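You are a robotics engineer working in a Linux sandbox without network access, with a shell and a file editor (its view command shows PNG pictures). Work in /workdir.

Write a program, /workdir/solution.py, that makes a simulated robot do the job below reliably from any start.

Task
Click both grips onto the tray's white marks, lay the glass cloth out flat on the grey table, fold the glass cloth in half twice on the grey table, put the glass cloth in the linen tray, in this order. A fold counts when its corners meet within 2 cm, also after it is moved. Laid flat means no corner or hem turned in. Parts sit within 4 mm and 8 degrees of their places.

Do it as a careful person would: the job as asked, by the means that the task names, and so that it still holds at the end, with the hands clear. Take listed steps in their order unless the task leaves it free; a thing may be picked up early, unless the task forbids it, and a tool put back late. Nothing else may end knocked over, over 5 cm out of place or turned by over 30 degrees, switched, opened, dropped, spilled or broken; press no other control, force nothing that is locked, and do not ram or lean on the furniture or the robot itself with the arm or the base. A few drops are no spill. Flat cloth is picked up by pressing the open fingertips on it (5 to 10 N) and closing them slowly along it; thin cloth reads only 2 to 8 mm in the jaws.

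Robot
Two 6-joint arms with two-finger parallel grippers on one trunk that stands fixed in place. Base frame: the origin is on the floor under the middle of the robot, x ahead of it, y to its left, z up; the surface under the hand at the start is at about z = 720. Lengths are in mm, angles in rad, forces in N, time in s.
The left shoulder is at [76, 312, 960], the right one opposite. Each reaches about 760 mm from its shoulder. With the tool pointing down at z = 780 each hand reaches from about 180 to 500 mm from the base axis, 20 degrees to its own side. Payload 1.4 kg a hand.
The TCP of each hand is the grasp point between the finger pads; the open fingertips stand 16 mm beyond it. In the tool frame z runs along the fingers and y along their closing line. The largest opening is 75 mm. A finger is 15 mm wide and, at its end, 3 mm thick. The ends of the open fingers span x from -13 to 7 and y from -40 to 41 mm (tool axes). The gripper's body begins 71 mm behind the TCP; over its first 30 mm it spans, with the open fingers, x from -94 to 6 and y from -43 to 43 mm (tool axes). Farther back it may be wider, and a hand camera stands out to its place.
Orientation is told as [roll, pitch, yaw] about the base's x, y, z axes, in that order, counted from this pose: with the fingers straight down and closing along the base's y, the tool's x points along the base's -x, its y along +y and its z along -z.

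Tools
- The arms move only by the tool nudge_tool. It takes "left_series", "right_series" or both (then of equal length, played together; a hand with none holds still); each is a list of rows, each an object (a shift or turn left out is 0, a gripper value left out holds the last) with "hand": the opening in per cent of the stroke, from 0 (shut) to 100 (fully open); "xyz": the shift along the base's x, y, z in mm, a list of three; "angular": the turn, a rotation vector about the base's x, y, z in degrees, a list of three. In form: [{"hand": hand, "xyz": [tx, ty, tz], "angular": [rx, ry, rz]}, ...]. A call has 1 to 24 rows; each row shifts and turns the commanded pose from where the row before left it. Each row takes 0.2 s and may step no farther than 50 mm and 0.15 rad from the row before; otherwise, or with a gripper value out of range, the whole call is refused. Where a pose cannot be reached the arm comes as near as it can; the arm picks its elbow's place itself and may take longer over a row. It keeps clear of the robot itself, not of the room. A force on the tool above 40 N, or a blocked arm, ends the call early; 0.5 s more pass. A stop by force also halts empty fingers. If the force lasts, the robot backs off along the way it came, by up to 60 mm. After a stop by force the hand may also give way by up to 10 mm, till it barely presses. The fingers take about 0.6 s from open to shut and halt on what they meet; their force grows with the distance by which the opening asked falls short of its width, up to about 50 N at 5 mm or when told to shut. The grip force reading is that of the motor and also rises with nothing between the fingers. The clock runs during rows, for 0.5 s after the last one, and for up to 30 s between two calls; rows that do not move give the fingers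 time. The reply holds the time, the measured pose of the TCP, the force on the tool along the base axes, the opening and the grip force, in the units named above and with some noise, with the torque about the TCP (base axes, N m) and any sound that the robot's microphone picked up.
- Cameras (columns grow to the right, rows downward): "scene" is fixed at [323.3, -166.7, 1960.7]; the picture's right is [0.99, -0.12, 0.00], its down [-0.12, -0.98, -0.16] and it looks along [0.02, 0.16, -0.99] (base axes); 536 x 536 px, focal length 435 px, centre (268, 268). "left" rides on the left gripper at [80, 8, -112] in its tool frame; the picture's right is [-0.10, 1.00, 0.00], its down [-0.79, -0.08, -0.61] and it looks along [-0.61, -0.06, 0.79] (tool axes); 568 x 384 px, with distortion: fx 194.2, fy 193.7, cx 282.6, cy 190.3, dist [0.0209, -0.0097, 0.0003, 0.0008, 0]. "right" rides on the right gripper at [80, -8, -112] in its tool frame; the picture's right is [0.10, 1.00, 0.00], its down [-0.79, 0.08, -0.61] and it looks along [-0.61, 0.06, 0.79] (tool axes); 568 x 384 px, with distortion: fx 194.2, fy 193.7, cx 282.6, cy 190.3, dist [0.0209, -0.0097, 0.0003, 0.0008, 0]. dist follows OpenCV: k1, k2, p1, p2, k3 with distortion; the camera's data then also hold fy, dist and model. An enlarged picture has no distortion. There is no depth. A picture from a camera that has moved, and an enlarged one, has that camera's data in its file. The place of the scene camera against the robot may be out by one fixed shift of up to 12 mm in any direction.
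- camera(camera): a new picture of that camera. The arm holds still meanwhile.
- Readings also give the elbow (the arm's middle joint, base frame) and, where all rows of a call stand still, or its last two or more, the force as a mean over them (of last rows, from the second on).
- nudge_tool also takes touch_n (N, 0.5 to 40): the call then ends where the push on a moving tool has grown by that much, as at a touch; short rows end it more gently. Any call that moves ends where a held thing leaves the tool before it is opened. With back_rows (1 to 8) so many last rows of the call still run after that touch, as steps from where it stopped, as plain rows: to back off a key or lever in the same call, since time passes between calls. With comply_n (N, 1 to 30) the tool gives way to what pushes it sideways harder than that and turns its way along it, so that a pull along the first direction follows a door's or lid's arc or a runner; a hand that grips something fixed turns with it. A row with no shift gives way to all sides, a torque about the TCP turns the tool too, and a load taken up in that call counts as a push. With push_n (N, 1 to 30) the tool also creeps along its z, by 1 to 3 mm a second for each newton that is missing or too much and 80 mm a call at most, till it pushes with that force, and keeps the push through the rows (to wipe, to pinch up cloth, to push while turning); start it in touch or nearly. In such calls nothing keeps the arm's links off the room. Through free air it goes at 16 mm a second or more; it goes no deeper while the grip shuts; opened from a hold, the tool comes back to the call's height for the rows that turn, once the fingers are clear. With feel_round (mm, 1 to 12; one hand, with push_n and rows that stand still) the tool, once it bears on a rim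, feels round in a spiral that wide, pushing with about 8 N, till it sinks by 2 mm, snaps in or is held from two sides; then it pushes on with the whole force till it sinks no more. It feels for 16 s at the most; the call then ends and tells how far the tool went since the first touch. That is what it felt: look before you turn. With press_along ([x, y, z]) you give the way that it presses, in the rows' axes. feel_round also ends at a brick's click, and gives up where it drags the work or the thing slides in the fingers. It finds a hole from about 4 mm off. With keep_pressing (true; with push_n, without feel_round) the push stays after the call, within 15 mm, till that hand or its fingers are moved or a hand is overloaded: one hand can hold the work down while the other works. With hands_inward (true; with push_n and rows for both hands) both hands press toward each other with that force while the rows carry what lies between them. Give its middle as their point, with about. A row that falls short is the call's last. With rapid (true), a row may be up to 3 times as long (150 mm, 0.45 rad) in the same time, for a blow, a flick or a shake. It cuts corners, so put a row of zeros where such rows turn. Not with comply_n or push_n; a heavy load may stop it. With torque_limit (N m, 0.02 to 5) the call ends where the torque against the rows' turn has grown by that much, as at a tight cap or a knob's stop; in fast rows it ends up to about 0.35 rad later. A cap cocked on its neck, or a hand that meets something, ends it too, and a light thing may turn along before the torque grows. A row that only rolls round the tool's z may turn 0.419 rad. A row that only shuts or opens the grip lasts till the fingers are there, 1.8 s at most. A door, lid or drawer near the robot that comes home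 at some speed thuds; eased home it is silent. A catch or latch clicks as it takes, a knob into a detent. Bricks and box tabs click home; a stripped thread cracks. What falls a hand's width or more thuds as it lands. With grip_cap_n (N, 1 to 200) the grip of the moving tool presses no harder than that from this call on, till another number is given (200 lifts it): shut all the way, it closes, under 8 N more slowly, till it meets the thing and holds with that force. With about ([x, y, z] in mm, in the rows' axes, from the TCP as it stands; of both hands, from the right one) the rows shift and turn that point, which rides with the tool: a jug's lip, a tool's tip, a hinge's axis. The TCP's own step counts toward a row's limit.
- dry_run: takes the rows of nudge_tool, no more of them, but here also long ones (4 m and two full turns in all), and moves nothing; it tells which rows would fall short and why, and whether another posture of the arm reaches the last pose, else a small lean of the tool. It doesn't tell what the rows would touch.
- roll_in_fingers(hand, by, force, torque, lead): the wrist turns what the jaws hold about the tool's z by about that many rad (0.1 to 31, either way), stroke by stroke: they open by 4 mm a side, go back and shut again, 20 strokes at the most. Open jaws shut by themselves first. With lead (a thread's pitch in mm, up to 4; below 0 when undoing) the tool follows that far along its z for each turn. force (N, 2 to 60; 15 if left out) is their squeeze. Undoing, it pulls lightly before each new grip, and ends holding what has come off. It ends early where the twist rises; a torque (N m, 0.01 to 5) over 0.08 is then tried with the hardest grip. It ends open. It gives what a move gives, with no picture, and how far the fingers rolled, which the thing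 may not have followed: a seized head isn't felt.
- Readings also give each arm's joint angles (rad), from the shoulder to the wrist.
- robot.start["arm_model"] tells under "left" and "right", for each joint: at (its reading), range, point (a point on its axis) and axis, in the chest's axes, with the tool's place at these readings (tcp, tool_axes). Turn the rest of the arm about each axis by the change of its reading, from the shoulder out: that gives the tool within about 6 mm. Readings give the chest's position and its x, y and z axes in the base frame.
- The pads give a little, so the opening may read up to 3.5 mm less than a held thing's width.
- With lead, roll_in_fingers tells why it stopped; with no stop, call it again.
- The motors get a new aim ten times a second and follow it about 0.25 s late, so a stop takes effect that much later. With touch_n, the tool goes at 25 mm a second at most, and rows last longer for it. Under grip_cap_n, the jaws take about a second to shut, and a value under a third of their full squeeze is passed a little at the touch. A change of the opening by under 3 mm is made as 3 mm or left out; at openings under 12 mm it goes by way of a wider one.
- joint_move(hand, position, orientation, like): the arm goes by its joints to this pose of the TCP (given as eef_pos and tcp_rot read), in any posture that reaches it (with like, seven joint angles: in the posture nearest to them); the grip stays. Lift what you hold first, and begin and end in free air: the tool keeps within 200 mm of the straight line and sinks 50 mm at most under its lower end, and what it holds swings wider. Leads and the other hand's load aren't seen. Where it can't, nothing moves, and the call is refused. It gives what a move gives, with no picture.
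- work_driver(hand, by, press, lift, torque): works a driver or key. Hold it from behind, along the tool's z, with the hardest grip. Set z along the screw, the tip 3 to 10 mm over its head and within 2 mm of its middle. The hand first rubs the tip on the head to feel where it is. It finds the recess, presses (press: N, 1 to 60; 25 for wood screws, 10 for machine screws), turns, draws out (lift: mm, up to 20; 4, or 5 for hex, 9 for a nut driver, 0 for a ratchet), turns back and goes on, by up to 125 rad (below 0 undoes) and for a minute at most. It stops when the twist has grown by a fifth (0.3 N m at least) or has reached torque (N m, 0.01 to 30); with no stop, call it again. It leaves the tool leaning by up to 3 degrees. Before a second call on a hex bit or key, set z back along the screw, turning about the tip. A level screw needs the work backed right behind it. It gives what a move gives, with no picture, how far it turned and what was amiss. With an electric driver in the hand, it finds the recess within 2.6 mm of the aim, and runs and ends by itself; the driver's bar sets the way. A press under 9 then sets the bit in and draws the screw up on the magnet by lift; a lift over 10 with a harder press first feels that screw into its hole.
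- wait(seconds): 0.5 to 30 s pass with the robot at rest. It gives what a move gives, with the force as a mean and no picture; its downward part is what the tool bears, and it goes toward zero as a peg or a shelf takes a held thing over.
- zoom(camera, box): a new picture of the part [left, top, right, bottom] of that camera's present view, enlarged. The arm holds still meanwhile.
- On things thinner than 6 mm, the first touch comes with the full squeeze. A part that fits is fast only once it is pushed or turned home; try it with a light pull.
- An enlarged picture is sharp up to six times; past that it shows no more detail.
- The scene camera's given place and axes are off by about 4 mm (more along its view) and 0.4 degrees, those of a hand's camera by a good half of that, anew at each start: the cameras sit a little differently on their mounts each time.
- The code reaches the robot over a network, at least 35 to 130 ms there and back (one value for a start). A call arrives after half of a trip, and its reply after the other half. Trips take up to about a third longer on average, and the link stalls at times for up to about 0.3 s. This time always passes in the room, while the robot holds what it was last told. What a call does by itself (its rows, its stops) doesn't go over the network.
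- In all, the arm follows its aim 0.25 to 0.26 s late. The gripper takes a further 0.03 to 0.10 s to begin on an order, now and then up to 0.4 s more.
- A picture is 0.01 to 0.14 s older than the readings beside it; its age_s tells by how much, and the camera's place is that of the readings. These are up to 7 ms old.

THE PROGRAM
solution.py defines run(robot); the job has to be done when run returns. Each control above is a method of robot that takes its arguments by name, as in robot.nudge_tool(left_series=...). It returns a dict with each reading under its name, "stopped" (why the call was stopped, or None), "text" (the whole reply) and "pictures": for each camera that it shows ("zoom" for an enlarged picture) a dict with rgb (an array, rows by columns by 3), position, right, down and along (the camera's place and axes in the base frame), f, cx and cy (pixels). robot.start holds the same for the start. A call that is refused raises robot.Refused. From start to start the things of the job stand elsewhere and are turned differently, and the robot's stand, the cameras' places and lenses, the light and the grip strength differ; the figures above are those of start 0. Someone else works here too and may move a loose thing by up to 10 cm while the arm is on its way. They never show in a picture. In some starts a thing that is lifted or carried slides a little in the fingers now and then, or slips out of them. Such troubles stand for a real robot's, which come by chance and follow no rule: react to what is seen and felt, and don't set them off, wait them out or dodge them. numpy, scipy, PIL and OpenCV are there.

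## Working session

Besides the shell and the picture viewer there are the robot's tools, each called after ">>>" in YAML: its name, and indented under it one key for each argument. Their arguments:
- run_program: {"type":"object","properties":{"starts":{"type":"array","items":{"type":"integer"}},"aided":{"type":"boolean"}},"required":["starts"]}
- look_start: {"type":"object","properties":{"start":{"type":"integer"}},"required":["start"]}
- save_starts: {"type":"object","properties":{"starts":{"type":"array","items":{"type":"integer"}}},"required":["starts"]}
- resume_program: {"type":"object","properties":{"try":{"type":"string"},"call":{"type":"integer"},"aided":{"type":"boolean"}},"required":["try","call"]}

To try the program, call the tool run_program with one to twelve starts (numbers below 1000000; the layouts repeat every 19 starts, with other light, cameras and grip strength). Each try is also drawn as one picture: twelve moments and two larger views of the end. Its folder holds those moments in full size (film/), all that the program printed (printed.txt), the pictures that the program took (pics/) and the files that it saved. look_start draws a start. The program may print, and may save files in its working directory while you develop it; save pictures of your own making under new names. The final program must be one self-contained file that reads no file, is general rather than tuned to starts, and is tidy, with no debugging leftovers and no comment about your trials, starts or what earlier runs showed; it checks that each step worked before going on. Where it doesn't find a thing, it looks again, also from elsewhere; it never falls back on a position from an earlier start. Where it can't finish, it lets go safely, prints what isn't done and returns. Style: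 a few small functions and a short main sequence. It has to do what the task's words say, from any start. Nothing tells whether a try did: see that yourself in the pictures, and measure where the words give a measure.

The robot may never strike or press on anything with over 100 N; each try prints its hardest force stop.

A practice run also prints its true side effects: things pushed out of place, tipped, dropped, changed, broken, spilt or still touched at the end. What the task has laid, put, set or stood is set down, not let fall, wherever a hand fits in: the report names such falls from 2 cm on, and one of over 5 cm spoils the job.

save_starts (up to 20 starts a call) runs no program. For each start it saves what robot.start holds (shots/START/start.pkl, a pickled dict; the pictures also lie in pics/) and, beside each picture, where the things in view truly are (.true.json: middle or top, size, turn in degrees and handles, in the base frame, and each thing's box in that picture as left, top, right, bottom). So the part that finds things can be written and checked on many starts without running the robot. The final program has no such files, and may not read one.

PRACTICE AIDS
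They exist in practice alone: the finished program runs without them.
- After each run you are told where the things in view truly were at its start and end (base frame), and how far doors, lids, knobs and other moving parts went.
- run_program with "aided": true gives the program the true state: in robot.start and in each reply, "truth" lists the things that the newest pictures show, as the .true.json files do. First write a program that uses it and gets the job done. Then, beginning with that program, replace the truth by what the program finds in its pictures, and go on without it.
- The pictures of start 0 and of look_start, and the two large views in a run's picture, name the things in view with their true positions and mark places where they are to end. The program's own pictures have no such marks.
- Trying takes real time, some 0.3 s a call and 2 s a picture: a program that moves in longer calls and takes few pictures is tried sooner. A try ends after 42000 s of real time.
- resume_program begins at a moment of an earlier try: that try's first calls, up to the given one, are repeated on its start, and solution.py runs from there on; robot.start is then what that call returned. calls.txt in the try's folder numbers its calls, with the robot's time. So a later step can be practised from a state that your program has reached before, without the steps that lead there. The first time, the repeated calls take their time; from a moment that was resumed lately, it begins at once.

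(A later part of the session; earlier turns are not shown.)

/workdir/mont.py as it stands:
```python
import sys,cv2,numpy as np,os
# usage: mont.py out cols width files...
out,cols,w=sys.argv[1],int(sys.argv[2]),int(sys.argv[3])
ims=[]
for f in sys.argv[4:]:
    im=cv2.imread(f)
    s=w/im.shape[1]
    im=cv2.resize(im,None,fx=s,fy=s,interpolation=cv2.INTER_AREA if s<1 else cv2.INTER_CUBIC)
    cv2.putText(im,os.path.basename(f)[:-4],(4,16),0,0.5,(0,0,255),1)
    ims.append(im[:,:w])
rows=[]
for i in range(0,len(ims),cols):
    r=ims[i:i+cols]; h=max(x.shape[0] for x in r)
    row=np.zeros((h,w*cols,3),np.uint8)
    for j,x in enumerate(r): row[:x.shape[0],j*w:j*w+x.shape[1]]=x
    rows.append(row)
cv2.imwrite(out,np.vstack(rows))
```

```bash
cd /workdir && sed -n 260,550p src/5_cloth.py && cat src/6_main.py
```

```text
    points = grid(at(guess, CLOTH_LEVEL), (50, 110), degrees)
    green = rig.look(guess, 120).sample(points, greenness) > 0
    across = green[:10].mean(0) > 0.8
    if across.sum() < 40:
        raise Trouble("the cloth's end is not in sight")
    last = len(green) - 1 - green[::-1, across].argmax(0)
    print("      end", last[::14] - 50)  # DEV
    return points[int(np.median(last)), 110]


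def end_of(rig, cloth, hand):
    return end_near(rig, cloth.point(0, side_of(hand)), cloth.line + 90 * side_of(hand))


def stripe_border(view, place, line, reach=20, level=CLOTH_LEVEL - 1):
    """The point near a place where, going along a bearing, the green gives way to a stripe."""
    points = grid(at(place, level), (reach, 6), line, 0.25)
    green = (view.sample(points, greenness) > 0).mean(1) > 0.5
    ends = np.nonzero(green[:-1] & ~green[1:])[0]
    if not len(ends):
        raise Trouble("a stripe is not in sight")
    return points[ends[0], 24]


def holds_middle(rig, hand, line):
    """Whether the next stripes show a pinch to be a small pleat right on the middle line."""
    view, place = rig.glance(hand), rig.pose(hand).pos
    far, near = (stripe_border(view, place + 55 * heading(way), way, 35) for way in (line, line + 180))
    print("      lopsided", hand, round((far - place) @ heading(line), 1), round((near - place) @ heading(line), 1))  # DEV
    return abs((far + near - 2 * place) @ heading(line) - STRIPE) < 10 and norm(far - near) > 106


def take_middle(rig, hand, goal, line):
    """Pinch up the long middle line at one of its ends."""
    level = goal.rot
    for roll in (0.0, -1.0, 1.0, -2.0):
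        rig.jaws([hand], MIDDLE_PINCH)
        rig.settle({hand: raised(goal, 9)})
        goal = Pose(at(stripe_border(rig.glance(hand), goal.pos, line), TOUCH), tilted(level, heading(line), roll))
        held = pinch(rig, {hand: goal}, force=14, fingers=1)
        if 1.2 < rig.width(hand) < 3.3 and holds_middle(rig, hand, line):
            return held[hand]
        print("   RETRY middle", hand, rig.width(hand))  # DEV
        smooth_out(rig, held, {hand: np.zeros(3)})
    raise Trouble("the cloth's middle would not be pinched")


def first_fold(rig, cloth, middle):
    """Lift the long middle line till both halves hang together, and draw them down away from the robot."""
    ends, line = {h: end_of(rig, cloth, h) for h in HANDS}, cloth.line
    goals = {h: leaning(rig, h, at(ends[h] - 14 * side_of(h) * heading(line + 90), TOUCH), line - 90 * side_of(h), (10, 0, 20)) for h in HANDS}
    approach(rig, cloth, goals, MIDDLE_PINCH)
    goals = {h: take_middle(rig, h, goal, line) for h, goal in goals.items()}
    span, end = norm(goals["left"].pos - goals["right"].pos) + 12, 500

    def both(x, height):
        hanging = height > 100  # both ends are swept back and the left one lands first, or its corner would be run over
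        places = {h: np.array([x, middle + side_of(h) * span / 2, TOUCH + height - 7 * side_of(h) * hanging]) for h in HANDS}
        return {h: holding(rig, h, places[h], facing(side_of(h) * (20 * hanging - 90), 10)) for h in HANDS}

    rig.move(through(both(460, 185), both(end - 238, 175)), step=20)
    check_hold(rig, HANDS)
    peek(rig, HANDS, "hang")  # DEV
    rig.move(through(*(both(end - short, height) for short, height in ((232, 166), (155, 138)))), step=15)
    peek(rig, HANDS, "touch")  # DEV
    rig.move(through(*(both(end - short, height) for short, height in ((105, 108), (58, 62), (14, 18), (0, 9)))), step=15)
    rig.move(through(*(both(end + opening / 2, 8) for opening in (16, 32, 48))), openings=(16, 32, 48))
    rig.move(through(both(end + 24, 9), both(end + 22, 55)), step=15)
    park(rig)


def lower_stripe(view, place, line, guess):
    """How far ahead the lower half's stripe begins at a place; a guess holds where it does not show near there."""
    with suppress(Trouble):
        seen = stripe_border(view, place, line, 38) @ heading(line)
        print("   lower", round(seen - guess, 1))  # DEV
        if abs(seen - guess) < 16:
            return seen
    return guess


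def askew(rig, line, lower):
    """How far the half that the right hand is laying down lies too far ahead, judged by its stripe and that of the lower half."""
    view, place, way, behind = rig.glance("right"), rig.pose("right").pos, heading(line + 90), np.arange(-130, -54, 15)
    lower = lower_stripe(view, place + 20 * way, line, lower)
    upper = [stripe_border(view, place + back * way, line, 40, TABLE + 5) @ heading(line) for back in behind]
    print("      top stripe", np.array(upper) - lower, "hand", round(place @ heading(line) - lower, 1)); save("peek", view.image)  # DEV
    return np.polyval(np.polyfit(behind, upper, 1), 20) - lower + 5


def second_fold(rig, cloth, tray):
    """Sweep up both layers of the strip's right end and roll it over onto the left one, till the fold lies at the middle."""
    line, start = cloth.line, at(end_of(rig, cloth, "right"), TOUCH)
    way, across = heading(line + 90), heading(line)

    def over(forward, height, tilt=0.0):
        return {"right": holding(rig, "right", start + forward * way + height * UP, tilted(facing(line, 15), -way, tilt), -way)}

    approach(rig, cloth, over(15.5, 1, 2.4), 52)
    rig.settle(over(15.5, 9, 2.4))
    held = stripe_border(rig.glance("right"), start + 22 * way, line, 35) @ across
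    held -= pinch(rig, over(15.5, 1, 2.4))["right"].pos @ across
    check_hold(rig, ["right"], layers=2)
    far = end_of(rig, cloth, "left")
    lower = stripe_border(rig.look(far, 120), far - 20 * way, line, 35) @ across
    rig.move(through(over(70, 70), over(160, 140), over(LONG / 2, 175)), step=20)
    start = at(far - LONG * way, TOUCH)
    start += (lower - held - start @ across) * across
    rig.move(through(over(LONG - 150, 125), over(LONG - 100, 80)), step=15)
    rig.calibration.loosen("right")
    with suppress(Trouble):
        rig.locate("right", tray.outline, yellowness)
    forward, excess = LONG - 76, 10.0
    for measured in (False, True):
        lower = lower_stripe(rig.glance("right"), start + (LONG - 20) * way, line, lower)
        start += (lower - held - start @ across) * across
        rig.settle(over(forward, 57), within=2, tries=2)
        if not measured:
            with suppress(Trouble):
                excess = (far - end_near(rig, far - LONG / 2 * way, line - 90)) @ way - LONG / 2
            print("   at", round(forward - LONG), "excess", round(excess + 1.5, 1))  # DEV
            forward = LONG - 60 + 0.8 * np.clip(excess, 0, 20)
    with suppress(Trouble): print("   at", round(forward - LONG), "excess", round((far - end_near(rig, far - LONG / 2 * way, line - 90)) @ way - LONG / 2 + 1.5, 1))  # DEV
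    for tries_left in (2, 1, 0):
        rig.settle(over(forward + 17, 15), within=2, tries=1)
        miss = 0.0
        with suppress(Trouble):
            miss = np.clip(askew(rig, line, lower), -16, 16)
        print("   askew", round(miss, 1))  # DEV
        if abs(miss) < 4 or not tries_left:
            break
        rig.move(over(forward - 30, 92), step=15)
        start -= 0.8 * miss * across
        rig.move(over(forward - 30, 92))
        rig.settle(over(forward, 57), within=2, tries=2)
    rig.jaws(["right"], 14, 34, 34)
    rig.move(through(over(forward + 23, 32), over(forward + 23, 70)), step=10)
    park(rig, ["right"])


def rolled_back(cloth):
    """How far from the packet's loose end the edges of its top layers show."""
    points = grid(cloth.point(0, 1) - 60 * heading(cloth.line + 90), (60, 66), cloth.line - 90)
    steep = np.abs(ndimage.gaussian_filter(np.log(cloth.view.sample(points, lightness) + 10), (1, 2), order=(1, 0))) > 0.022
    green = ndimage.binary_erosion((cloth.view.sample(points, greenness) > 0)[[15, -1]].all(0), iterations=4, border_value=1)
    return np.percentile(np.r_[0, (steep * np.arange(len(steep))[:, None]).max(0)[green]], 75)


def spreader(pin, way, opening, roll):
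    """The left tool with one finger at a pin and the other one further along a way, lifted by a roll."""
    return {"left": Pose(pin.pos + opening / 2 * (way + np.radians(roll) * UP), tilted(pin.rot, -way, roll))}


def pin_down(rig, cloth, back, aside, opening, roll):
    """Stand the left fingers on the packet, the rear one at a distance from the loose end; gives that finger's pose."""
    way, end = heading(cloth.line + 90), end_of(rig, cloth, "left")
    pin = leaning(rig, "left", at(end - back * way + aside * heading(cloth.line), TOUCH + 4), cloth.line, (15, 20, 27, 10))
    goals = spreader(pin, way, opening, roll)
    approach(rig, cloth, goals, opening)
    return Pose(at(bear_down(rig, goals, 8, 1 if roll else 2)["left"].pos - opening / 2 * way, pin.pos[2]), pin.rot)


def stroke(rig, cloth, pin, stages, force):
    """Move the free finger through stages of opening and roll while the other one stays on its pin."""
    with suppress(Trouble):
        rig.move(through(*(spreader(pin, heading(cloth.line + 90), *stage) for stage in stages)), load=force * UP, openings=[stage[0] for stage in stages])


def lift_off(rig, hands):
    rig.move({h: [raised(rig.pose(h), height) for height in (0, 45)] for h in hands}, step=12)


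def unroll(rig, cloth):
    """Pin the packet behind its rolled hem with one finger, and push the roll open with the other."""
    pin = pin_down(rig, cloth, rolled_back(cloth) + 26, -25, 13, 3)
    peek(rig, ["left"], "pinned")  # DEV
    stroke(rig, cloth, pin, [(opening, 3) for opening in np.linspace(13, STROKE, 9)], 7)
    peek(rig, ["left"], "stroked")  # DEV
    lift_off(rig, ["left"])
    park(rig, ["left"])


def uncurl(rig, cloth):
    """Pin the packet with one finger, stroke its curled corners down with the other, and bend them the other way."""
    pin = pin_down(rig, cloth, 75, -55, 26, 0)
    stroke(rig, cloth, pin, ((26, 3), (33, 4.5), (40, 5), (48, 4), (55, 3.5), (62, 3)), 6)
    stroke(rig, cloth, pin, [(opening, 0) for opening in (62, 62, 55, 48, 41, 34)], 11)
    peek(rig, ["left"], "gathered")  # DEV
    stroke(rig, cloth, pin, [(opening, 0) for opening in (42, 50, 58)], 7)
    lift_off(rig, ["left"])
    peek(rig, ["left"], "up")  # DEV
    park(rig, ["left"])


# ---------------------------------------------------------------- putting it away

LANE = 345.0  # the x along which the packet is pushed past the tray
OVERHANG = 32.0  # how far the packet's loose end juts over the table's edge to be taken


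def slide_to_edge(rig, cloth, edge):
    """Push the packet under the fingertips past the tray, till its loose end juts over the table's left edge."""
    line, way = cloth.line, heading(cloth.line + 90)
    loose, closed = (end_of(rig, cloth, hand) for hand in HANDS)
    start = holding(rig, "left", at(loose - 75 * way, TOUCH + 4), facing(line - 30, 10))
    approach(rig, cloth, {"left": start}, 20)
    rig.settle({"left": raised(start, 8)}, within=2, tries=2)
    rig.move({"left": raised(start, 1)}, step=8)
    rig.press({"left": start}, 6)
    fold, trim = edge + OVERHANG - LONG / 2, rig.trim["left"].copy()
    last = fold + (rig.pose("left").pos - closed) @ way
    path = [holding(rig, "left", at((LANE, start.pos[1] + share * (last - start.pos[1])), TOUCH + 4), facing(-30, 10)) for share in (0.1, 0.5, 1)]
    rig.move({"left": path}, step=15, load=6 * UP)
    for _ in range(4):
        miss = at(path[-1].pos - rig.pose("left").pos, 0)
        print("   miss", miss)  # DEV
        with suppress(Trouble):
            miss[1] = np.clip(fold - end_near(rig, (LANE, fold), -90)[1], miss[1] - 15, miss[1] + 15)
        print("   seen", miss)  # DEV
        if -4 < miss[1] < 2.5:
            break
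        rig.trim["left"][:3] += 0.8 * miss
        rig.move({"left": path[-1]}, step=8, load=6 * UP)
    rig.trim["left"], stop = trim, rig.pose("left")
    peek(rig, ["left"], "slid")  # DEV
    rig.press({"left": stop}, 6)  # the pull has to be off before the weight is, or the top layers would be drawn on
    rig.move({"left": [raised(stop, height) for height in (0, 45)]}, step=12)
    park(rig, ["left"])


def take_packet(rig, tray, place):
    """Bring one finger up under the end that juts out at a place on the table's edge, and shut the other on all four layers."""
    def jaw(out, height, opening=STROKE):
        return {"left": Pose(place + out * heading(90) + height * UP - TIP * rot[:, 2] - (opening / 2 + 1.5) * rot[:, 1], rot)}

    for lean in (10, 15, 20, 25, 30, 5, 0):
        rot = tilted(facing(15, lean), heading(105), 50)
        if all(rig.reaches("left", jaw(*stage)["left"]) for stage in ((50, 90), (50, -38), (10, -38))):
            break
    else:
        raise Trouble("the table's edge is out of reach")
    print("   lean", lean)  # DEV
    rig.jaws(["left"], STROKE)
    rig.travel(jaw(50, 90))
    with suppress(Trouble):
        rig.locate("left", tray.outline, yellowness)
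    rig.move(jaw(50, -5))
    rig.settle(jaw(45, -33), within=2, tries=2)
    rig.settle(jaw(11, -33), within=1.5)
    peek(rig, ["left"], "under")  # DEV
    rig.move(through(jaw(7, -22), jaw(8, -12), jaw(9, 3)), step=8)
    peek(rig, ["left"], "up")  # DEV
    with suppress(Trouble):
        rig.move(through(*(jaw(8, 3, opening) for opening in (55, 35, 14))), openings=(55, 35, 14))
    rig.jaws(["left"], 0)
    peek(rig, ["left"], f"shut {rig.width('left')}")  # DEV
    if not 2.8 < rig.width("left") < 6.5:
        rig.jaws(["left"], 35)
        rig.move(through(jaw(45, 3, 35), jaw(50, 50, 35)), step=12)
        raise Trouble("the fingers do not hold all four layers")


def lay_in_tray(rig, tray):
    """Let the packet hang from its level loose end, and draw it down into the tray away from the robot."""
    start, hem = rig.pose("left").pos, heading(0) @ rig.pose("left").rot
    lean, last = np.degrees(np.arctan2(hem[2], -hem[0])), 85

    def carried(place, degrees, tilt=-8):  # with the wrist tipped back, the corners cannot fold under
        ahead = heading(degrees + 90)
        return holding(rig, "left", place, tilted(facing(degrees, lean), ahead, tilt), ahead)

    def over(along, height):
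        return carried(tray.point(along, 14, FLOOR + TIP + height), tray.yaw - 90)

    rig.move({"left": [carried(start + (0, -18, 14), 0, 20), carried(start + (0, -36, 25), 0)]}, step=15)
    rig.move({"left": [carried(start + (0, -90, 110), 0), carried(at(start + (0, -160, 0), TOUCH + 200), 0),
                       carried(at(start + (0, -180, 0), TOUCH + 295), -30), over(-130, 295), over(-146, 245)]}, step=20)
    peek(rig, ["left"], "hang")  # DEV
    check_hold(rig, ["left"], layers=2)
    wipe = ((-148, 226), (-115, 212), (-70, 197), (-20, 175))  # the fold is dragged along the floor, or it would roll as it lands
    rig.move({"left": [over(*stage) for stage in (*wipe, (20, 135), (50, 90), (75, 45), (last, 18))]}, step=14)
    peek(rig, ["left"], "low")  # DEV
    rig.move({"left": [over(last + opening / 2, 18) for opening in (14, 26)]}, openings=(14, 26))
    rig.move({"left": [over(last + 35, 18), over(last + 38, 45), over(last + 30, 90)]}, step=15)
    park(rig)


# ---------------------------------------------------------------- the job

def make_room(rig):
    """Slide the tray away along the table's left edge; gives that edge's y."""
    tray = search(rig, find_tray)
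    edge = search(rig, left_edge, tray)
    print("   edges", edge, [(t["top"][0] - 390, t["top"][1] + 475) for t in true_things(rig, "grey table")])  # DEV
    sight_tray(rig, tray)
    bring_tray(rig, Tray(np.array([LANE + 276, min(edge - 132, 378)]), 0.0, ()))
    return edge


def fold_and_stow(rig):
    """Look at the cloth and take the step that its shape calls for, till it lies folded in the tray."""
    make_room = (lambda rig: rig.resumed[0]) if hasattr(rig, "resumed") else globals()["make_room"]  # DEV
    edge, folds = make_room(rig), 0
    folds = rig.resumed[1] if hasattr(rig, "resumed") else 0  # DEV
    spreads = 0  # DEV
    for _ in range(16):
        try:
            tray, cloth = search(rig, find_tray), search(rig, Cloth)
            dump(rig)  # DEV
            middle = min(-45, tray.right_edge() - 290)
            print("   box", cloth.centre, cloth.size, round(cloth.line, 1), "folds", folds, "edge", edge)  # DEV
            if tray.level_under(cloth.centre) == FLOOR:
                if not cloth.measures(PACKET, 24):
                    print("Not done: the cloth is in the tray, but its folds have slipped.")
                return
            if folds >= 2 and cloth.measures(PACKET, 30):
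                print("   rolled", rolled_back(cloth))  # DEV
                if folds == 2 and rolled_back(cloth) > 48:
                    print("STEP unroll")  # DEV
                    unrolls = locals().get("unrolls", 0) + 1  # DEV
                    if unrolls > 3: break  # DEV
                    unroll(rig, cloth)
                elif folds == 2:
                    folds = 3
                    print("STEP uncurl")  # DEV
                    uncurl(rig, cloth)
                elif cloth.point(0, 1)[1] < edge + 14:
                    print("STEP slide")  # DEV
                    slide_to_edge(rig, cloth, edge)
                else:
                    print("STEP stow")  # DEV
                    stows = locals().get("stows", 0) + 1  # DEV
                    if stows > 2: break  # DEV
                    take_packet(rig, tray, at((cloth.centre[0] - 12, edge), TABLE))
                    lay_in_tray(rig, tray)
            elif folds and cloth.measures(STRIP, 18):
                folds = 2
                print("STEP fold2")  # DEV
                second_fold(rig, cloth, tray)
            elif lies_flat(rig, cloth):
                folds = 1
                print("STEP fold1")  # DEV
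                first_fold(rig, cloth, middle)
            else:
                spreads += 1  # DEV
                if spreads > 3: break  # DEV
                folds = 0
                print("STEP spread")  # DEV
                spread_further(rig, cloth, middle)
        except Trouble as trouble:
            print(f"Looking again: {trouble}.")
            if "no two corners" in str(trouble): break  # DEV
            set_down(rig)
    raise Trouble(("it does not lie flat", "the first fold failed", "the second fold failed", "it is folded, but still on the table")[folds])


def attempt(rig, what, step, *args):
    """Give what a step gives, or True; where it fails, let go and say what is not done."""
    try:
        return step(rig, *args) or True
    except Trouble as trouble:
        print(f"Not done: {what} ({trouble}).")
        builtins.print("FAILED", what, trouble)  # DEV
        with suppress(Trouble):
            set_down(rig)
        return False


def run(robot):
    rig = Rig(robot)
    with suppress(Trouble):
        park(rig)
    if home := attempt(rig, "any part of the job", search, find_tray):
        if attempt(rig, "clicking on both grips, and all work on the cloth", fit_grips):
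            attempt(rig, "folding the cloth and putting it in the tray", fold_and_stow)
        print("STEP home")  # DEV
        attempt(rig, "putting the tray back in its place", bring_tray, home, 18)
        Cloth(rig.look)  # DEV
```

```bash
cd /workdir && sed -n 38,73p src/0_dev.py && sed -n 1,105p src/1_core.py && cat rep.sh sec.sh b.sh x5.py
```

```text
def dump(rig):
    print("STATE", rig.now["t"], repr(dict(state=np.r_[rig.calibration.state, rig.mount["left"], rig.mount["right"]].round(5).tolist())))

def true_grips(rig, tag=""):
    trays = [t for t in true_things(rig, "linen tray") if "centre" in t]
    for g in true_things(rig, "tray grip"):
        if trays and (not tag or g["centre"][2] > 740):
            t = trays[0]; d = np.array(g["centre"]) - t["centre"]
            print("   TRUE grip", tag, "in tray", np.array([d @ heading(t["yaw"] + 90), d @ heading(t["yaw"] + 180)]), g["foot_top_z"], "yaw", wrap(g["yaw"] - t["yaw"], 180), "tilt", g["tilt"], "tray", t["centre"][:2], t["yaw"] + 90)
# DEV-END

# DEV-BEGIN
def restore(rig, state):
    rig.calibration.state = np.array(state[:15]); rig.calibration.spread *= 0.15
    if len(state) > 15: rig.mount = {"left": np.array(state[15:18]), "right": np.array(state[18:21])}
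S17 = [-3e-05, -0.00263, 0.00853, -0.06736, -0.00308, 0.07092, -0.0169, 0.00509, -0.02083, -0.02843, 0.01307, 0.01047, -3.3957, -8.29311, -0.1647]
# DEV-END
# DEV-BEGIN
BOX = [150, 60, 420, 240]
def peek(rig, hands, tag=""):
    for h in hands:
        save("peek", rig.robot.zoom(camera=h, box=BOX)["pictures"]["zoom"]["rgb"])
    if not hands: save("peek", rig.look((450, -100), 420).image)
    for h in list(hands) + ["left"]:
        rig.glance(h); c = true_things(rig, "glass cloth")
        if c: break
    c = np.array(c[0]["own_corners"]) if c else np.zeros((4, 3))
    print("   peek", tag, [rig.pose(h).pos.round().astype(int).tolist() for h in hands], "c0", c[0].astype(int), "0-3", (c[0] - c[3]).astype(int), "1-2", (c[1] - c[2]).astype(int), "0-1", (c[0] - c[1]).astype(int), "3-2", (c[3] - c[2]).astype(int))
# DEV-END
# DEV-BEGIN
def var(rig, bit):
    if not hasattr(rig, "bits"):
        rig.bits = int(abs(rig.scene.centre[0]) * 10) % 4; print("   BITS", rig.bits & 1, rig.bits >> 1)
    return rig.bits >> bit & 1
# DEV-END
"""Click two grips onto a tray, spread a glass cloth, fold it twice and lay it in the tray.

All places are in the frame of the scene camera's picture. The hand cameras are matched against what
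that picture shows, and a running estimate of the arms' joint errors turns such places into commands.
"""
import copy
from collections import namedtuple
from contextlib import suppress
from itertools import product

import cv2
import numpy as np
from scipy import ndimage
from scipy.spatial import cKDTree
from scipy.spatial.transform import Rotation

np.set_printoptions(precision=1, suppress=True, linewidth=170)  # DEV
HANDS = ("left", "right")
UP = np.array([0.0, 0.0, 1.0])
TOOL_DOWN = np.diag([-1.0, 1.0, -1.0])
TABLE = 720.0
TIP = 16.5  # from the TCP down to where the fingertips touch
STROKE = 75.0
TRUNK = 238.0  # how far ahead an upright wrist has to stay to clear the robot
JOINT_STIFFNESS = np.array([70.0, 70.0, 70.0, 8.7, 8.7, 8.7])  # N m per rad

Pose = namedtuple("Pose", "pos rot")
norm = np.linalg.norm


class Trouble(Exception):
    """A step did not go as planned."""


# ---------------------------------------------------------------- geometry

def unit(vector):
    return np.asarray(vector, float) / (norm(vector) + 1e-12)


def turn(rotation_vector):
    return cv2.Rodrigues(np.asarray(rotation_vector, float))[0]


def turn_between(start, end):
    return Rotation.from_matrix(end @ start.T).as_rotvec()


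def heading(degrees):
    return np.array([np.cos(np.radians(degrees)), np.sin(np.radians(degrees)), 0.0])


def bearing(vector):
    return np.degrees(np.arctan2(vector[1], vector[0]))


def wrap(degrees, period=360.0):
    return (degrees + period / 2) % period - period / 2


def at(place, z):
    return np.array([place[0], place[1], z], float)


def raised(pose, height):
    return Pose(pose.pos + height * UP, pose.rot)


def facing(degrees, lean=0.0):
    """The tool with its camera behind it and its fingers leaning toward a bearing; it closes across that."""
    return turn(np.radians(degrees) * UP) @ turn([0.0, -np.radians(lean), 0.0]) @ TOOL_DOWN


# ---------------------------------------------------------------- the robot

class Arm:
    """Kinematics of one arm."""

    def __init__(self, model, chest):
        self.real = [i for i, axis in enumerate(model["axis"]) if norm(axis) > 0.5]
        self.home = np.array(model["at"])[self.real]
        self.low, self.high = np.array(model["range"])[self.real].T
        self.points = np.array(model["point"])[self.real] + chest
        self.axes = np.array([unit(model["axis"][i]) for i in self.real])
        self.tool = Pose(np.array(model["tcp"]) + chest, np.array(model["tool_axes"]).T)

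    def forward(self, joints):
        """The tool's pose, and its shift and turn per rad of each joint."""
        rot, shift, points, axes = np.eye(3), np.zeros(3), [], []
        for axis, point, angle in zip(self.axes, self.points, joints - self.home):
            points.append(rot @ point + shift)
            axes.append(rot @ axis)
            step = turn(axis * angle)
            shift, rot = shift + rot @ (point - step @ point), rot @ step
        pose = Pose(rot @ self.tool.pos + shift, rot @ self.tool.rot)
        return pose, np.vstack([np.cross(axes, pose.pos - np.array(points)).T, np.array(axes).T])

    def solve(self, pose, margin=0.0):
        """The joint angles that come nearest to a pose, and whether they reach it."""
        low, high = self.low + margin * np.array([1, 1, 5, 1, 1, 1]), self.high - margin
        scale = np.repeat([1.0, 200.0], 3)
        joints = self.home.copy()
        for _ in range(25):
            now, slopes = self.forward(joints)
            miss, slopes = scale * np.r_[pose.pos - now.pos, turn_between(now.rot, pose.rot)], scale[:, None] * slopes
#!/bin/bash
for d in $(ls -dv runs/$1_start*); do echo -n "${d#*start}: "; grep "TRUE cloth" $d/log.txt | tail -1 | sed 's/.*13://; s/{}//' | tr '\n' ' '; grep -h "^STEP\|Looking\|SEARCH\|RETRY\|Not done" $d/log.txt | cut -c1-70 | tr '\n' ' ' | sed 's/STEP //g'; echo; done
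grep "note:" runs/$1_start*/log.txt | grep -v snap | sed 's/.*start//; s/.log.txt: *note//' | cut -c1-150 | head -20
#!/bin/bash
# sec.sh RUN step starts... : log of that step
R=$1; S=$2; shift 2
for s in "$@"; do echo == $s; awk -v s="STEP $S" '/^STEP/{f=($0==s)} f' runs/${R}_start$s/log.txt | grep -v "locate\|STATE\|   tray\|corners\|felt\|  end \|box\|${X:-XXX}" | sed 's/np.float64//g; s/array//g; s/  */ /g; s/01,12,23,30,02,13://; s/TRUE cloth/T/; s/; the commanded.*//' | cut -c1-${W:-170}; done
#!/bin/bash
./mk.sh src/1_core.py src/0_dev.py src/2_vision.py src/3_tray.py src/4_see.py src/5_cloth.py "$@"
#!/usr/bin/env python3
# x5.py devfile TESTS RUN_startS:call ... : builds a resume program; the calibration is that of the first STATE after (or with '-' before) that call
import sys, subprocess
dev, tests, *specs = sys.argv[1:]
states = {}
for spec in specs:
    run, call = spec.split(":")
    t = next(float(l.split()[1]) for l in open(f"runs/{run}/calls.txt") if l.split()[0] == call.rstrip("-"))
    lines = [l for l in open(f"runs/{run}/log.txt") if l.startswith("STATE")]
    line = [l for l in lines if float(l.split()[1]) <= t + .3][-1] if call.endswith("-") else next((l for l in lines if float(l.split()[1]) >= t - .3), lines[-1])
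    states[t] = (run, eval(line[line.index("["):line.rindex("]") + 1]))
    print(run, call, t)
open("dev/_v.py", "w").write(open("src/6_main.py").read().split("def run(")[0] + open(f"dev/{dev}.py").read() + f"\nEDGES = { {r: float([l for l in open(f'runs/{r}/log.txt') if l.startswith('   box')][-1].split()[-1]) for r, _ in states.values()} }\nSTATES = {states}\nTESTS = {tests}\n" + '''
def run(robot):
    rig = Rig(robot)
    rig.name, state = STATES[min(STATES, key=lambda t: abs(t - rig.now["t"]))]
    restore(rig, state)
    print("RESUMED", rig.name)
    try:
        TESTS(rig)
    except (Trouble, IndexError, TypeError, StopIteration) as t:
        import traceback; print(traceback.format_exc()[-600:])
        builtins.print("FAILED", repr(t))
    dump(rig)
''')
print(subprocess.run(["./b.sh", "dev/_v.py"], capture_output=True, text=True).stdout.split("\n")[0])
```

```bash
cd /workdir && ./rep.sh 177; grep -v "locate\|STATE" runs/177_start104/log.txt | sed 's/np.float64//g; s/array//g; s/  */ /g' | cut -c1-200 | head -90
```

```text
89:  [12.1 19.3  5.7 14.5 16.3 19.9]  spread spread fold1 fold2 unroll uncurl slide spread Looking again: no two corners lie open. Not done: folding the cloth and putting it in the tray (it does not li home 
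103:  [230.5 183.4 190.4 368.2 300.  356. ]  spread spread Looking again: the corner is no longer there. spread Looking again: the corner is no longer there. Not done: folding the cloth and putting it in the tray (it does not li home 
104:  [144.  155.6 169.4 233.1 155.3 310. ]  Looking again: a place is out of reach.    SEARCH loose_grip right    SEARCH loose_grip left Looking again: the grip is no longer there.    SEARCH loose_grip right    SEARCH loose_grip left Looking again: a place is out of reach.    SEARCH loose_grip right    SEARCH loose_grip left Looking again: a place is out of reach.    SEARCH loose_grip right    SEARCH loose_grip left Looking again: a place is out of reach.    SEARCH loose_grip right    SEARCH loose_grip left Looking again: a place is out of reach.    SEARCH loose_grip right    SEARCH loose_grip left Looking again: a place is out of reach.    SEARCH loose_grip right    SEARCH loose_grip left Looking again: a place is out of reach.    SEARCH loose_grip right    SEARCH loose_grip left Looking again: no loose grip is in sight.    SEARCH loose_grip right    SEARCH loose_grip left Looking again: a place is out of reach.    SEARCH loose_grip right    SEARCH loose_grip left Looking again: a place is out of reach.    SEARCH loose_grip right    SEARCH loose_grip left Looking again: a place is out of reach. Not done: clicking on both grips, and all work on the cloth (the grips home Looking again: the tray is out of reach. Looking again: the tray is out of reach. Looking again: the tray is out of reach. Looking again: the tray is out of reach. Looking again: the tray is out of reach. Not done: putting the tray back in its place (the tray would not slide 
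105:  [12.2  6.5  7.8  9.9 13.9  8.7]  spread spread fold1 fold2 uncurl slide stow home 
106:  [79.6 75.9  8.1  6.7 10.2 76. ]  spread spread spread fold1 fold2 uncurl slide stow home 
107:  [7.  5.1 6.2 2.2 8.2 5.8]  spread spread fold1 fold2 uncurl slide stow home 
108:  [ 7.  11.7  6.3  8.1 10.8 12.2]  spread spread fold1 fold2 uncurl slide stow home 
109:  [10.5  7.1  6.7  2.4  7.5 10.3]  spread spread fold1 fold2 uncurl slide stow home 
110:  [12.2  6.2  5.4  7.9 10.8  5.9]  Looking again: the white mark is not in sight. Looking again: the white mark is not in sight. Looking again: the white mark is not in sight. spread spread fold1 fold2 uncurl slide stow home 
111:  [17.5 20.4  7.  18.7 20.7 24.1]  spread spread fold1 fold2 unroll uncurl slide stow home 
112:  [213.6 179.3 193.5 357.4 273.6 359.4]  spread spread Looking again: the corner is no longer there. spread Looking again: the corner is no longer there. Not done: folding the cloth and putting it in the tray (it does not li home 
113:  [7.5 5.2 6.7 3.3 6.8 8.4]  spread spread fold1 fold2 uncurl slide stow home 
104: 138.1 ["left hand out of reach, approached as far as the arm can: row 2 (row 2: the arm can't take that pose from this posture; short by 6.0 mm a
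104: 139.1 ["left hand out of reach, approached as far as the arm can: row 2 (row 2: the arm can't take that pose from this posture; short by 4.0 mm a
104: 159.7 ["left hand out of reach, approached as far as the arm can: row 2 (row 2: the arm would meet the robot's body; short by 31.0 mm and 0.105 r
104: 194.1 ['left hand out of reach, approached as far as the arm can: row 16 (row 16: the arm would meet the other arm; short by 32.0 mm and 0.105 ra
104: 220.9 ['left hand out of reach, approached as far as the arm can: row 16 (row 16: the arm would meet the other arm; short by 18.0 mm and 0.052 ra
104: 247.7 ['left hand out of reach, approached as far as the arm can: row 16 (row 16: the arm would meet the other arm; short by 19.0 mm and 0.07 rad
104: 274.3 ['left hand out of reach, approached as far as the arm can: row 16 (row 16: the arm would meet the other arm; short by 20.0 mm and 0.07 rad
104: 300.9 ['left hand out of reach, approached as far as the arm can: row 16 (row 16: the arm would meet the other arm; short by 27.0 mm and 0.087 ra
104: 327.4 ['left hand out of reach, approached as far as the arm can: row 16 (row 16: the arm would meet the other arm; short by 18.0 mm and 0.052 ra
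104: 373.6 ['left hand out of reach, approached as far as the arm can: row 16 (row 16: the arm would meet the other arm; short by 17.0 mm and 0.052 ra
104: 400.3 ['left hand out of reach, approached as far as the arm can: row 16 (row 16: the arm would meet the other arm; short by 23.0 mm and 0.07 rad
104: 426.9 ['left hand out of reach, approached as far as the arm can: row 16 (row 16: the arm would meet the other arm; short by 19.0 mm and 0.052 ra
107: 336.2 ['stopped in row 3 (right hand): the held thing left the tool; the commanded pose is now the measured one']
108: 495.3 ['left hand out of reach, approached as far as the arm can: row 1 (row 1: the arm is stretched; short by 9.0 mm and 0.017 rad)']
111: 420.9 ['stopped in row 6 (left hand): the held thing left the tool; the commanded pose is now the measured one']
113: 393.3 ['stopped in row 6 (left hand): the held thing left the tool; the commanded pose is now the measured one']
89: 389.0 ['stopped in row 6 (left hand): the held thing left the tool; the commanded pose is now the measured one']
 tray [506.5 207.7] -1.63 [([505.0, 218.0, 740.0], -2.0)]
 tray [506.7 207.9] -1.63 [([505.0, 218.0, 740.0], -2.0)]
 TRUE grip in tray [-49.7 20.3] [725.0, 747.0] yaw 0.0 tilt 0 tray [505.0, 218.0] -2.0
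 TRUE grip in tray [ 50.7 -20.2] [725.0, 747.0] yaw 0.0 tilt 0 tray [505.0, 218.0] -2.0
 grip [557.9 187.8 736. ] 14.6 75.8 88.0 0.07 1.02
 grip [460.2 230.1 736. ] 15.9 77.4 88.4 0.0 1.01
 grip [456.9 227.9 736. ] 13.8 80.8 88.2 0.14 1.02
 mark -0.1 0.54 1.03
 held 1.8 1.1 width 13.9
 TRUE grip over in tray [-164.1 -0.7] [765.0, 788.0] yaw 0.0 tilt 0 tray [505.0, 218.0] -2.0
 in 0 2 [-0.3 -0.2 1.1]
 press 0 9 [-1.4 -3. -0.8] 8.7
 note: 30.3 ['heard: snap']
 press 0 16 [-1.5 -2.4 -2.8] 14.9
 tray [506.5 207.6] -1.52 [([505.0, 218.0, 740.0], -2.0)]
 TRUE grip in tray [-163.1 -0.7] [748.0, 770.0] yaw 0.0 tilt 0 tray [505.0, 218.0] -2.0
 TRUE grip in tray [ 49.7 -20.3] [725.0, 747.0] yaw 0.0 tilt 0 tray [505.0, 218.0] -2.0
 tray [405.6 209.7] 0.04 [([403.0, 220.0, 740.0], 0.0)]
 TRUE grip in tray [-163. 1.] [748.0, 770.0] yaw 0.0 tilt 0 tray [403.0, 220.0] 0.0
 TRUE grip in tray [ 50. -20.] [725.0, 747.0] yaw 0.0 tilt 0 tray [403.0, 220.0] 0.0
 grip [457.3 188.4 736. ] 14.7 72.0 89.3 0.07 1.01
 grip [455.8 187.3 736. ] 14.0 80.9 89.9 0.14 1.02
 mark 0.1 0.52 1.04
 held 0.5 1.3 width 13.6
 TRUE grip over in tray [-163. 1.] [748.0, 770.0] yaw 0.0 tilt 0 tray [403.0, 220.0] 0.0
 TRUE grip over in tray [162. 3.] [766.0, 788.0] yaw 0.0 tilt 0 tray [403.0, 220.0] 0.0
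 in 0 2 [-2.8 0. 8.7]
 in 0 9 [-2.7 -1.1 7.4]
 TRUE grip over in tray [-163. 1.] [748.0, 770.0] yaw 0.0 tilt 0 tray [403.0, 220.0] 0.0
 TRUE grip over in tray [167. 4.] [770.0, 792.0] yaw 0.0 tilt 1 tray [403.0, 220.0] 0.0
 in 1.4 2 [-1. -0.1 1.9]
 press 0 9 [-2. -2.1 -4. ] 9.4
 press 0 16 [-2.5 -2.9 -5.8] 17.6
 press 0 22 [-2.8 -3.6 -7.1] 24.5
 press 0 27 [ -4.4 -3.6 -11.9] 29.4
 press 2.5 9 [-2.1 -1.6 -4.6] 8.6
 press 2.5 16 [-2.4 -1.9 -6. ] 16.6
 press 2.5 22 [-2.2 -1.9 -7.5] 23.9
 press 2.5 27 [ -4.5 -2.6 -12.4] 28.8
 press -2.5 9 [ 3.1 -1.5 6.9] 14.7
 press -2.5 16 [ 3.1 -2.7 5.2] 20.9
 press -2.5 22 [ 1.9 -2.6 1.7] 28.0
 press -2.5 27 [ 0.5 -3.6 -3.7] 32.7
 press 5 9 [ 2.4 -2.2 5.9] 15.5
 press 5 16 [ 2. -2.6 4.3] 23.9
 press 5 22 [-0.9 -2.2 -3.4] 30.5
 press 5 27 [ 0.1 -2.1 -4.6] 35.9
 press -5 9 [1.8 2.9 5.7] 19.3
 press -5 16 [0.8 2.3 2.3] 27.2
 press -5 22 [-0.9 1.6 -3.7] 32.9
 note: 138.1 ["left hand out of reach, approached as far as the arm can: row 2 (row 2: the arm can't take that pose from this posture; short by 6.0 mm and 0.017 rad)"]
 note: 139.1 ["left hand out of reach, approached as far as the arm can: row 2 (row 2: the arm can't take that pose from this posture; short by 4.0 mm and 0.017 rad)"]
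Looking again: a place is out of reach.
 tray [308.1 254.3] 27.1 [([305.0, 265.0, 740.0], 27.0)]
 TRUE grip in tray [-163.7 0.3] [748.0, 770.0] yaw 0.0 tilt 0 tray [305.0, 265.0] 27.0
 TRUE grip in tray [161.9 2.8] [748.0, 770.0] yaw 0.0 tilt 0 tray [305.0, 265.0] 27.0
 SEARCH loose_grip right
 SEARCH loose_grip left
 note: 159.7 ["left hand out of reach, approached as far as the arm can: row 2 (row 2: the arm would meet the robot's body; short by 31.0 mm and 0.105 rad)"]
 grip [475.2 338.8 736. ] 25.6 82.0 117.0 0.14 1.01
Looking again: the grip is no longer there.
 tray [307.8 254.4] 27.11 [([305.0, 265.0, 740.0], 27.0)]
 TRUE grip in tray [-163.7 0.3] [748.0, 770.0] yaw 0.0 tilt 0 tray [305.0, 265.0] 27.0
 TRUE grip in tray [161.9 2.8] [748.0, 770.0] yaw 0.0 tilt 0 tray [305.0, 265.0] 27.0
 SEARCH loose_grip right
 SEARCH loose_grip left
 grip [242.1 27.3 736. ] 22.4 70.9 86.4 0.0 0.98
 note: 194.1 ['left hand out of reach, approached as far as the arm can: row 16 (row 16: the arm would meet the other arm; short by 32.0 mm and 0.105 rad)']
Looking again: a place is out of reach.
 tray [307.8 254.4] 27.11 [([305.0, 265.0, 740.0], 27.0)]
 TRUE grip in tray [-163.7 0.3] [748.0, 770.0] yaw 0.0 tilt 0 tray [305.0, 265.0] 27.0
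 TRUE grip in tray [161.9 2.8] [748.0, 770.0] yaw 0.0 tilt 0 tray [305.0, 265.0] 27.0
 SEARCH loose_grip right
 SEARCH loose_grip left
 grip [246.2 26.1 736. ] 11.9 71.1 87.7 0.07 0.96
 note: 220.9 ['left hand out of reach, approached as far as the arm can: row 16 (row 16: the arm would meet the other arm; short by 18.0 mm and 0.052 rad)']
Looking again: a place is out of reach.
 tray [307.8 254.3] 27.11 [([305.0, 265.0, 740.0], 27.0)]
 TRUE grip in tray [-163.7 0.3] [748.0, 770.0] yaw 0.0 tilt 0 tray [305.0, 265.0] 27.0
 TRUE grip in tray [161.9 2.8] [748.0, 770.0] yaw 0.0 tilt 0 tray [305.0, 265.0] 27.0
 SEARCH loose_grip right
 SEARCH loose_grip left
 grip [245.8 27.2 736. ] 15.1 72.8 87.4 0.0 0.97
 note: 247.7 ['left hand out of reach, approached as far as the arm can: row 16 (row 16: the arm would meet the other arm; short by 19.0 mm and 0.07 rad)']
Looking again: a place is out of reach.
 tray [307.8 254.4] 27.1 [([305.0, 265.0, 740.0], 27.0)]
 TRUE grip in tray [-163.7 0.3] [748.0, 770.0] yaw 0.0 tilt 0 tray [305.0, 265.0] 27.0
 TRUE grip in tray [161.9 2.8] [748.0, 770.0] yaw 0.0 tilt 0 tray [305.0, 265.0] 27.0
 SEARCH loose_grip right
 SEARCH loose_grip left
```

```bash
cd /workdir && sed 's/np.float64//g; s/array//g; s/  */ /g' runs/177_start110/log.txt | cut -c1-200 | head -60; ls runs/177_start110 | head -20; python3 mont.py m.png 2 800 runs/177_start110/d003_loc_left.png runs/177_start110/d006_loc_left.png runs/177_start110/d009_loc_left.png runs/177_start110/d012_loc_left.png
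```

```text
 tray [446.3 252.4] 1.49 [([442.0, 255.0, 740.0], 1.0)]
 tray [446.3 252.2] 1.5 [([442.0, 255.0, 740.0], 1.0)]
 TRUE grip in tray [-49.7 18.9] [725.0, 747.0] yaw 0.0 tilt 0 tray [442.0, 255.0] 1.0
 TRUE grip in tray [ 50.7 -19.9] [725.0, 747.0] yaw 0.0 tilt 0 tray [442.0, 255.0] 1.0
 grip [204.9 153.3 736. ] 23.7 86.0 74.9 0.14 0.99
 grip [396.2 272.6 736. ] 14.6 79.5 91.3 0.14 1.02
 grip [496.8 234.2 736. ] 16.9 81.0 90.9 0.07 1.02
 locate#1 left chg [ 0.8 -7.1 0.7] [ 1.1 0.9 -2.2] err [0. 0. 0.] [0. 0. 0.] sd [2.9 0.5 1.5] [0.3 0.8 0.2] fit 283 / 1300 chi 2.1
 locate#2 left chg [ 0.3 -0. 0.3] [ 0. 0.5 -0.2] err [ 0.7 -7.1 0.5] [ 1.1 0.9 -2.1] sd [2.2 0.4 1.1] [0.3 0.7 0.1] fit 208 / 1711 chi 0.6
 grip [389.5 265.3 736. ] 14.9 84.0 92.1 0.14 1.02
 locate#3 left chg [-3.5 2.1 -1.1] [ 0.6 -0.6 0.5] err [ 1.4 -6. 1. ] [ 1.2 1.2 -2.4] sd [0.8 1.2 1.3] [0.4 0.4 0.3] fit 224 / 1147 chi 2.8
 mark 4.6 0.29 0.28
Looking again: the white mark is not in sight.
 tray [446.3 252.2] 1.5 [([442.0, 255.0, 740.0], 1.0)]
 TRUE grip in tray [10.1 2.8] [725.0, 747.0] yaw 2.0 tilt 0 tray [442.0, 255.0] 1.0
 TRUE grip in tray [ 50.7 -19.9] [725.0, 747.0] yaw 0.0 tilt 0 tray [442.0, 255.0] 1.0
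 grip [204.4 152.9 736. ] 23.6 86.0 75.1 0.14 0.99
 grip [456.8 256.2 736. ] 15.5 77.9 92.0 0.14 0.96
 grip [497.2 234.8 736. ] 15.9 78.1 91.0 0.14 0.99
 locate#4 left chg [ 2.2 -1.7 1.1] [-0.2 -0.4 -0.2] err [-2.2 -5.7 -0.6] [ 1.7 0.8 -1.9] sd [0.9 1.1 0.6] [0.3 0.3 0.3] fit 168 / 1565 chi 0.6
 locate#5 left chg [-0.2 -0.3 -0.5] [-0.1 0.1 0.1] err [-0.1 -7.4 0.5] [ 1.6 0.4 -2.1] sd [0.9 1. 0.6] [0.3 0.3 0.3] fit 168 / 1698 chi 0.3
 grip [450.3 250.8 736. ] 15.7 82.9 93.8 0.14 1.02
 locate#6 left chg [-2.4 2. -0.4] [0.5 0.2 0.2] err [ 0. -5.6 0.3] [ 1.5 0.3 -2.1] sd [0.8 1.3 1.3] [0.5 0.3 0.3] fit 214 / 1183 chi 0.9
 mark -8.3 0.29 0.28
Looking again: the white mark is not in sight.
 tray [446.3 252.2] 1.49 [([442.0, 255.0, 740.0], 1.0)]
 TRUE grip in tray [12.1 3.8] [725.0, 747.0] yaw 1.0 tilt 0 tray [442.0, 255.0] 1.0
 TRUE grip in tray [ 50.7 -19.9] [725.0, 747.0] yaw 0.0 tilt 0 tray [442.0, 255.0] 1.0
 grip [204. 152.7 736. ] 23.6 86.0 75.3 0.14 0.99
 grip [497. 234.5 736. ] 16.2 78.0 90.9 0.14 0.99
 grip [458.4 256.9 736. ] 17.1 81.7 92.0 0.07 1.02
 locate#7 left chg [ 2. -1.3 1.7] [-0.1 -0.4 -0.2] err [-2.3 -6.5 -0.6] [ 1.9 0.7 -1.8] sd [0.8 1.4 0.7] [0.4 0.2 0.3] fit 163 / 1448 chi 0.7
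 locate#8 left chg [-0.5 0.9 -0.7] [-0.1 0.1 0.4] err [-0.4 -7.8 1.2] [ 1.9 0.3 -2. ] sd [0.8 0.8 0.5] [0.3 0.2 0.2] fit 166 / 1643 chi 1.8
 grip [451.8 250.6 736. ] 15.8 82.8 93.9 0.14 1.02
 locate#9 left chg [-2.3 0.5 -0.1] [ 0.2 0.2 -0.1] err [-0.6 -4.3 0.6] [ 1.8 0.2 -1.6] sd [0.7 1.5 1.3] [0.5 0.3 0.4] fit 225 / 1179 chi 0.7
 mark 3.1 0.3 0.28
Looking again: the white mark is not in sight.
 tray [446.3 252.2] 1.5 [([442.0, 255.0, 740.0], 1.0)]
 TRUE grip in tray [12.1 7.8] [725.0, 747.0] yaw -1.0 tilt 0 tray [442.0, 255.0] 1.0
 TRUE grip in tray [ 50.7 -19.9] [725.0, 747.0] yaw 0.0 tilt 0 tray [442.0, 255.0] 1.0
 grip [203.8 152.7 736. ] 23.6 85.9 75.4 0.14 0.99
 grip [497.1 234.6 736. ] 16.3 78.3 91.0 0.14 0.97
 grip [458.7 261.3 736. ] 16.9 81.6 90.4 0.07 1.01
 locate#10 left chg [ 3.7 -0.8 -1.4] [ 0.1 -0.9 -0.1] err [-5. -8.2 -2.6] [ 1.7 1.1 -1.7] sd [0.8 1.2 0.5] [0.3 0.2 0.3] fit 235 / 878 chi 1.5
 locate#11 left chg [ 0.5 0.2 -0.6] [-0.1 -0. 0.2] err [-1.6 -9. -3.7] [ 1.8 0.2 -1.9] sd [0.7 1.1 0.4] [0.3 0.2 0.3] fit 203 / 942 chi 0.7
 grip [458.1 257.5 736. ] 15.2 83.4 93.3 0.14 1.01
 grip [496.6 232.5 736. ] 16.9 81.2 92.4 0.14 1.02
 locate#12 left chg [ 1. 0.4 -1.2] [-0. 0.5 0.9] err [-2.1 -6. -3.7] [ 1.7 0.1 -1.7] sd [0.8 2.1 1.3] [0.6 0.3 0.5] fit 112 / 755 chi 4.0
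 mark -5.3 0.46 0.86
 held -2.0 -1.2 width 13.7
 locate#13 left chg [ 1.9 -5.3 0.7] [-1.5 -0.1 -0.7] err [-1.2 -4.5 -4.4] [ 1.7 0.5 -0.8] sd [0.6 1.6 1.4] [0.4 0.3 0.3] fit 248 / 528 chi 8.8
 TRUE grip over in tray [-161.1 -6.2] [764.0, 789.0] yaw -1.0 tilt 2 tray [442.0, 255.0] 1.0
 in 0 2 [-1.7 1.1 5.8]
 press 0 9 [-2.2 2.1 -1.1] 9.1
 press 0 16 [-2.6 2.6 -3.2] 18.3
 press 0 22 [-3. 2.5 -3.7] 23.8
 press 0 27 [-7.1 3. -6.7] 30.1
 press 2.5 9 [-1.9 1.6 -1.7] 4.4
 press 2.5 16 [-2.2 2.4 -3.2] 16.3
 press 2.5 22 [-2.5 2.6 -3.5] 20.7
calls.txt
d001_loc_left.png
d002_loc_left.png
d003_loc_left.png
d004_loc_left.png
d005_loc_left.png
d006_loc_left.png
d007_loc_left.png
d008_loc_left.png
d009_loc_left.png
d010_loc_left.png
d011_loc_left.png
d012_loc_left.png
d013_loc_left.png
d014_loc_left.png
d015_loc_left.png
d016_loc_left.png
d017_loc_left.png
d018_loc_left.png
d019_loc_left.png
```

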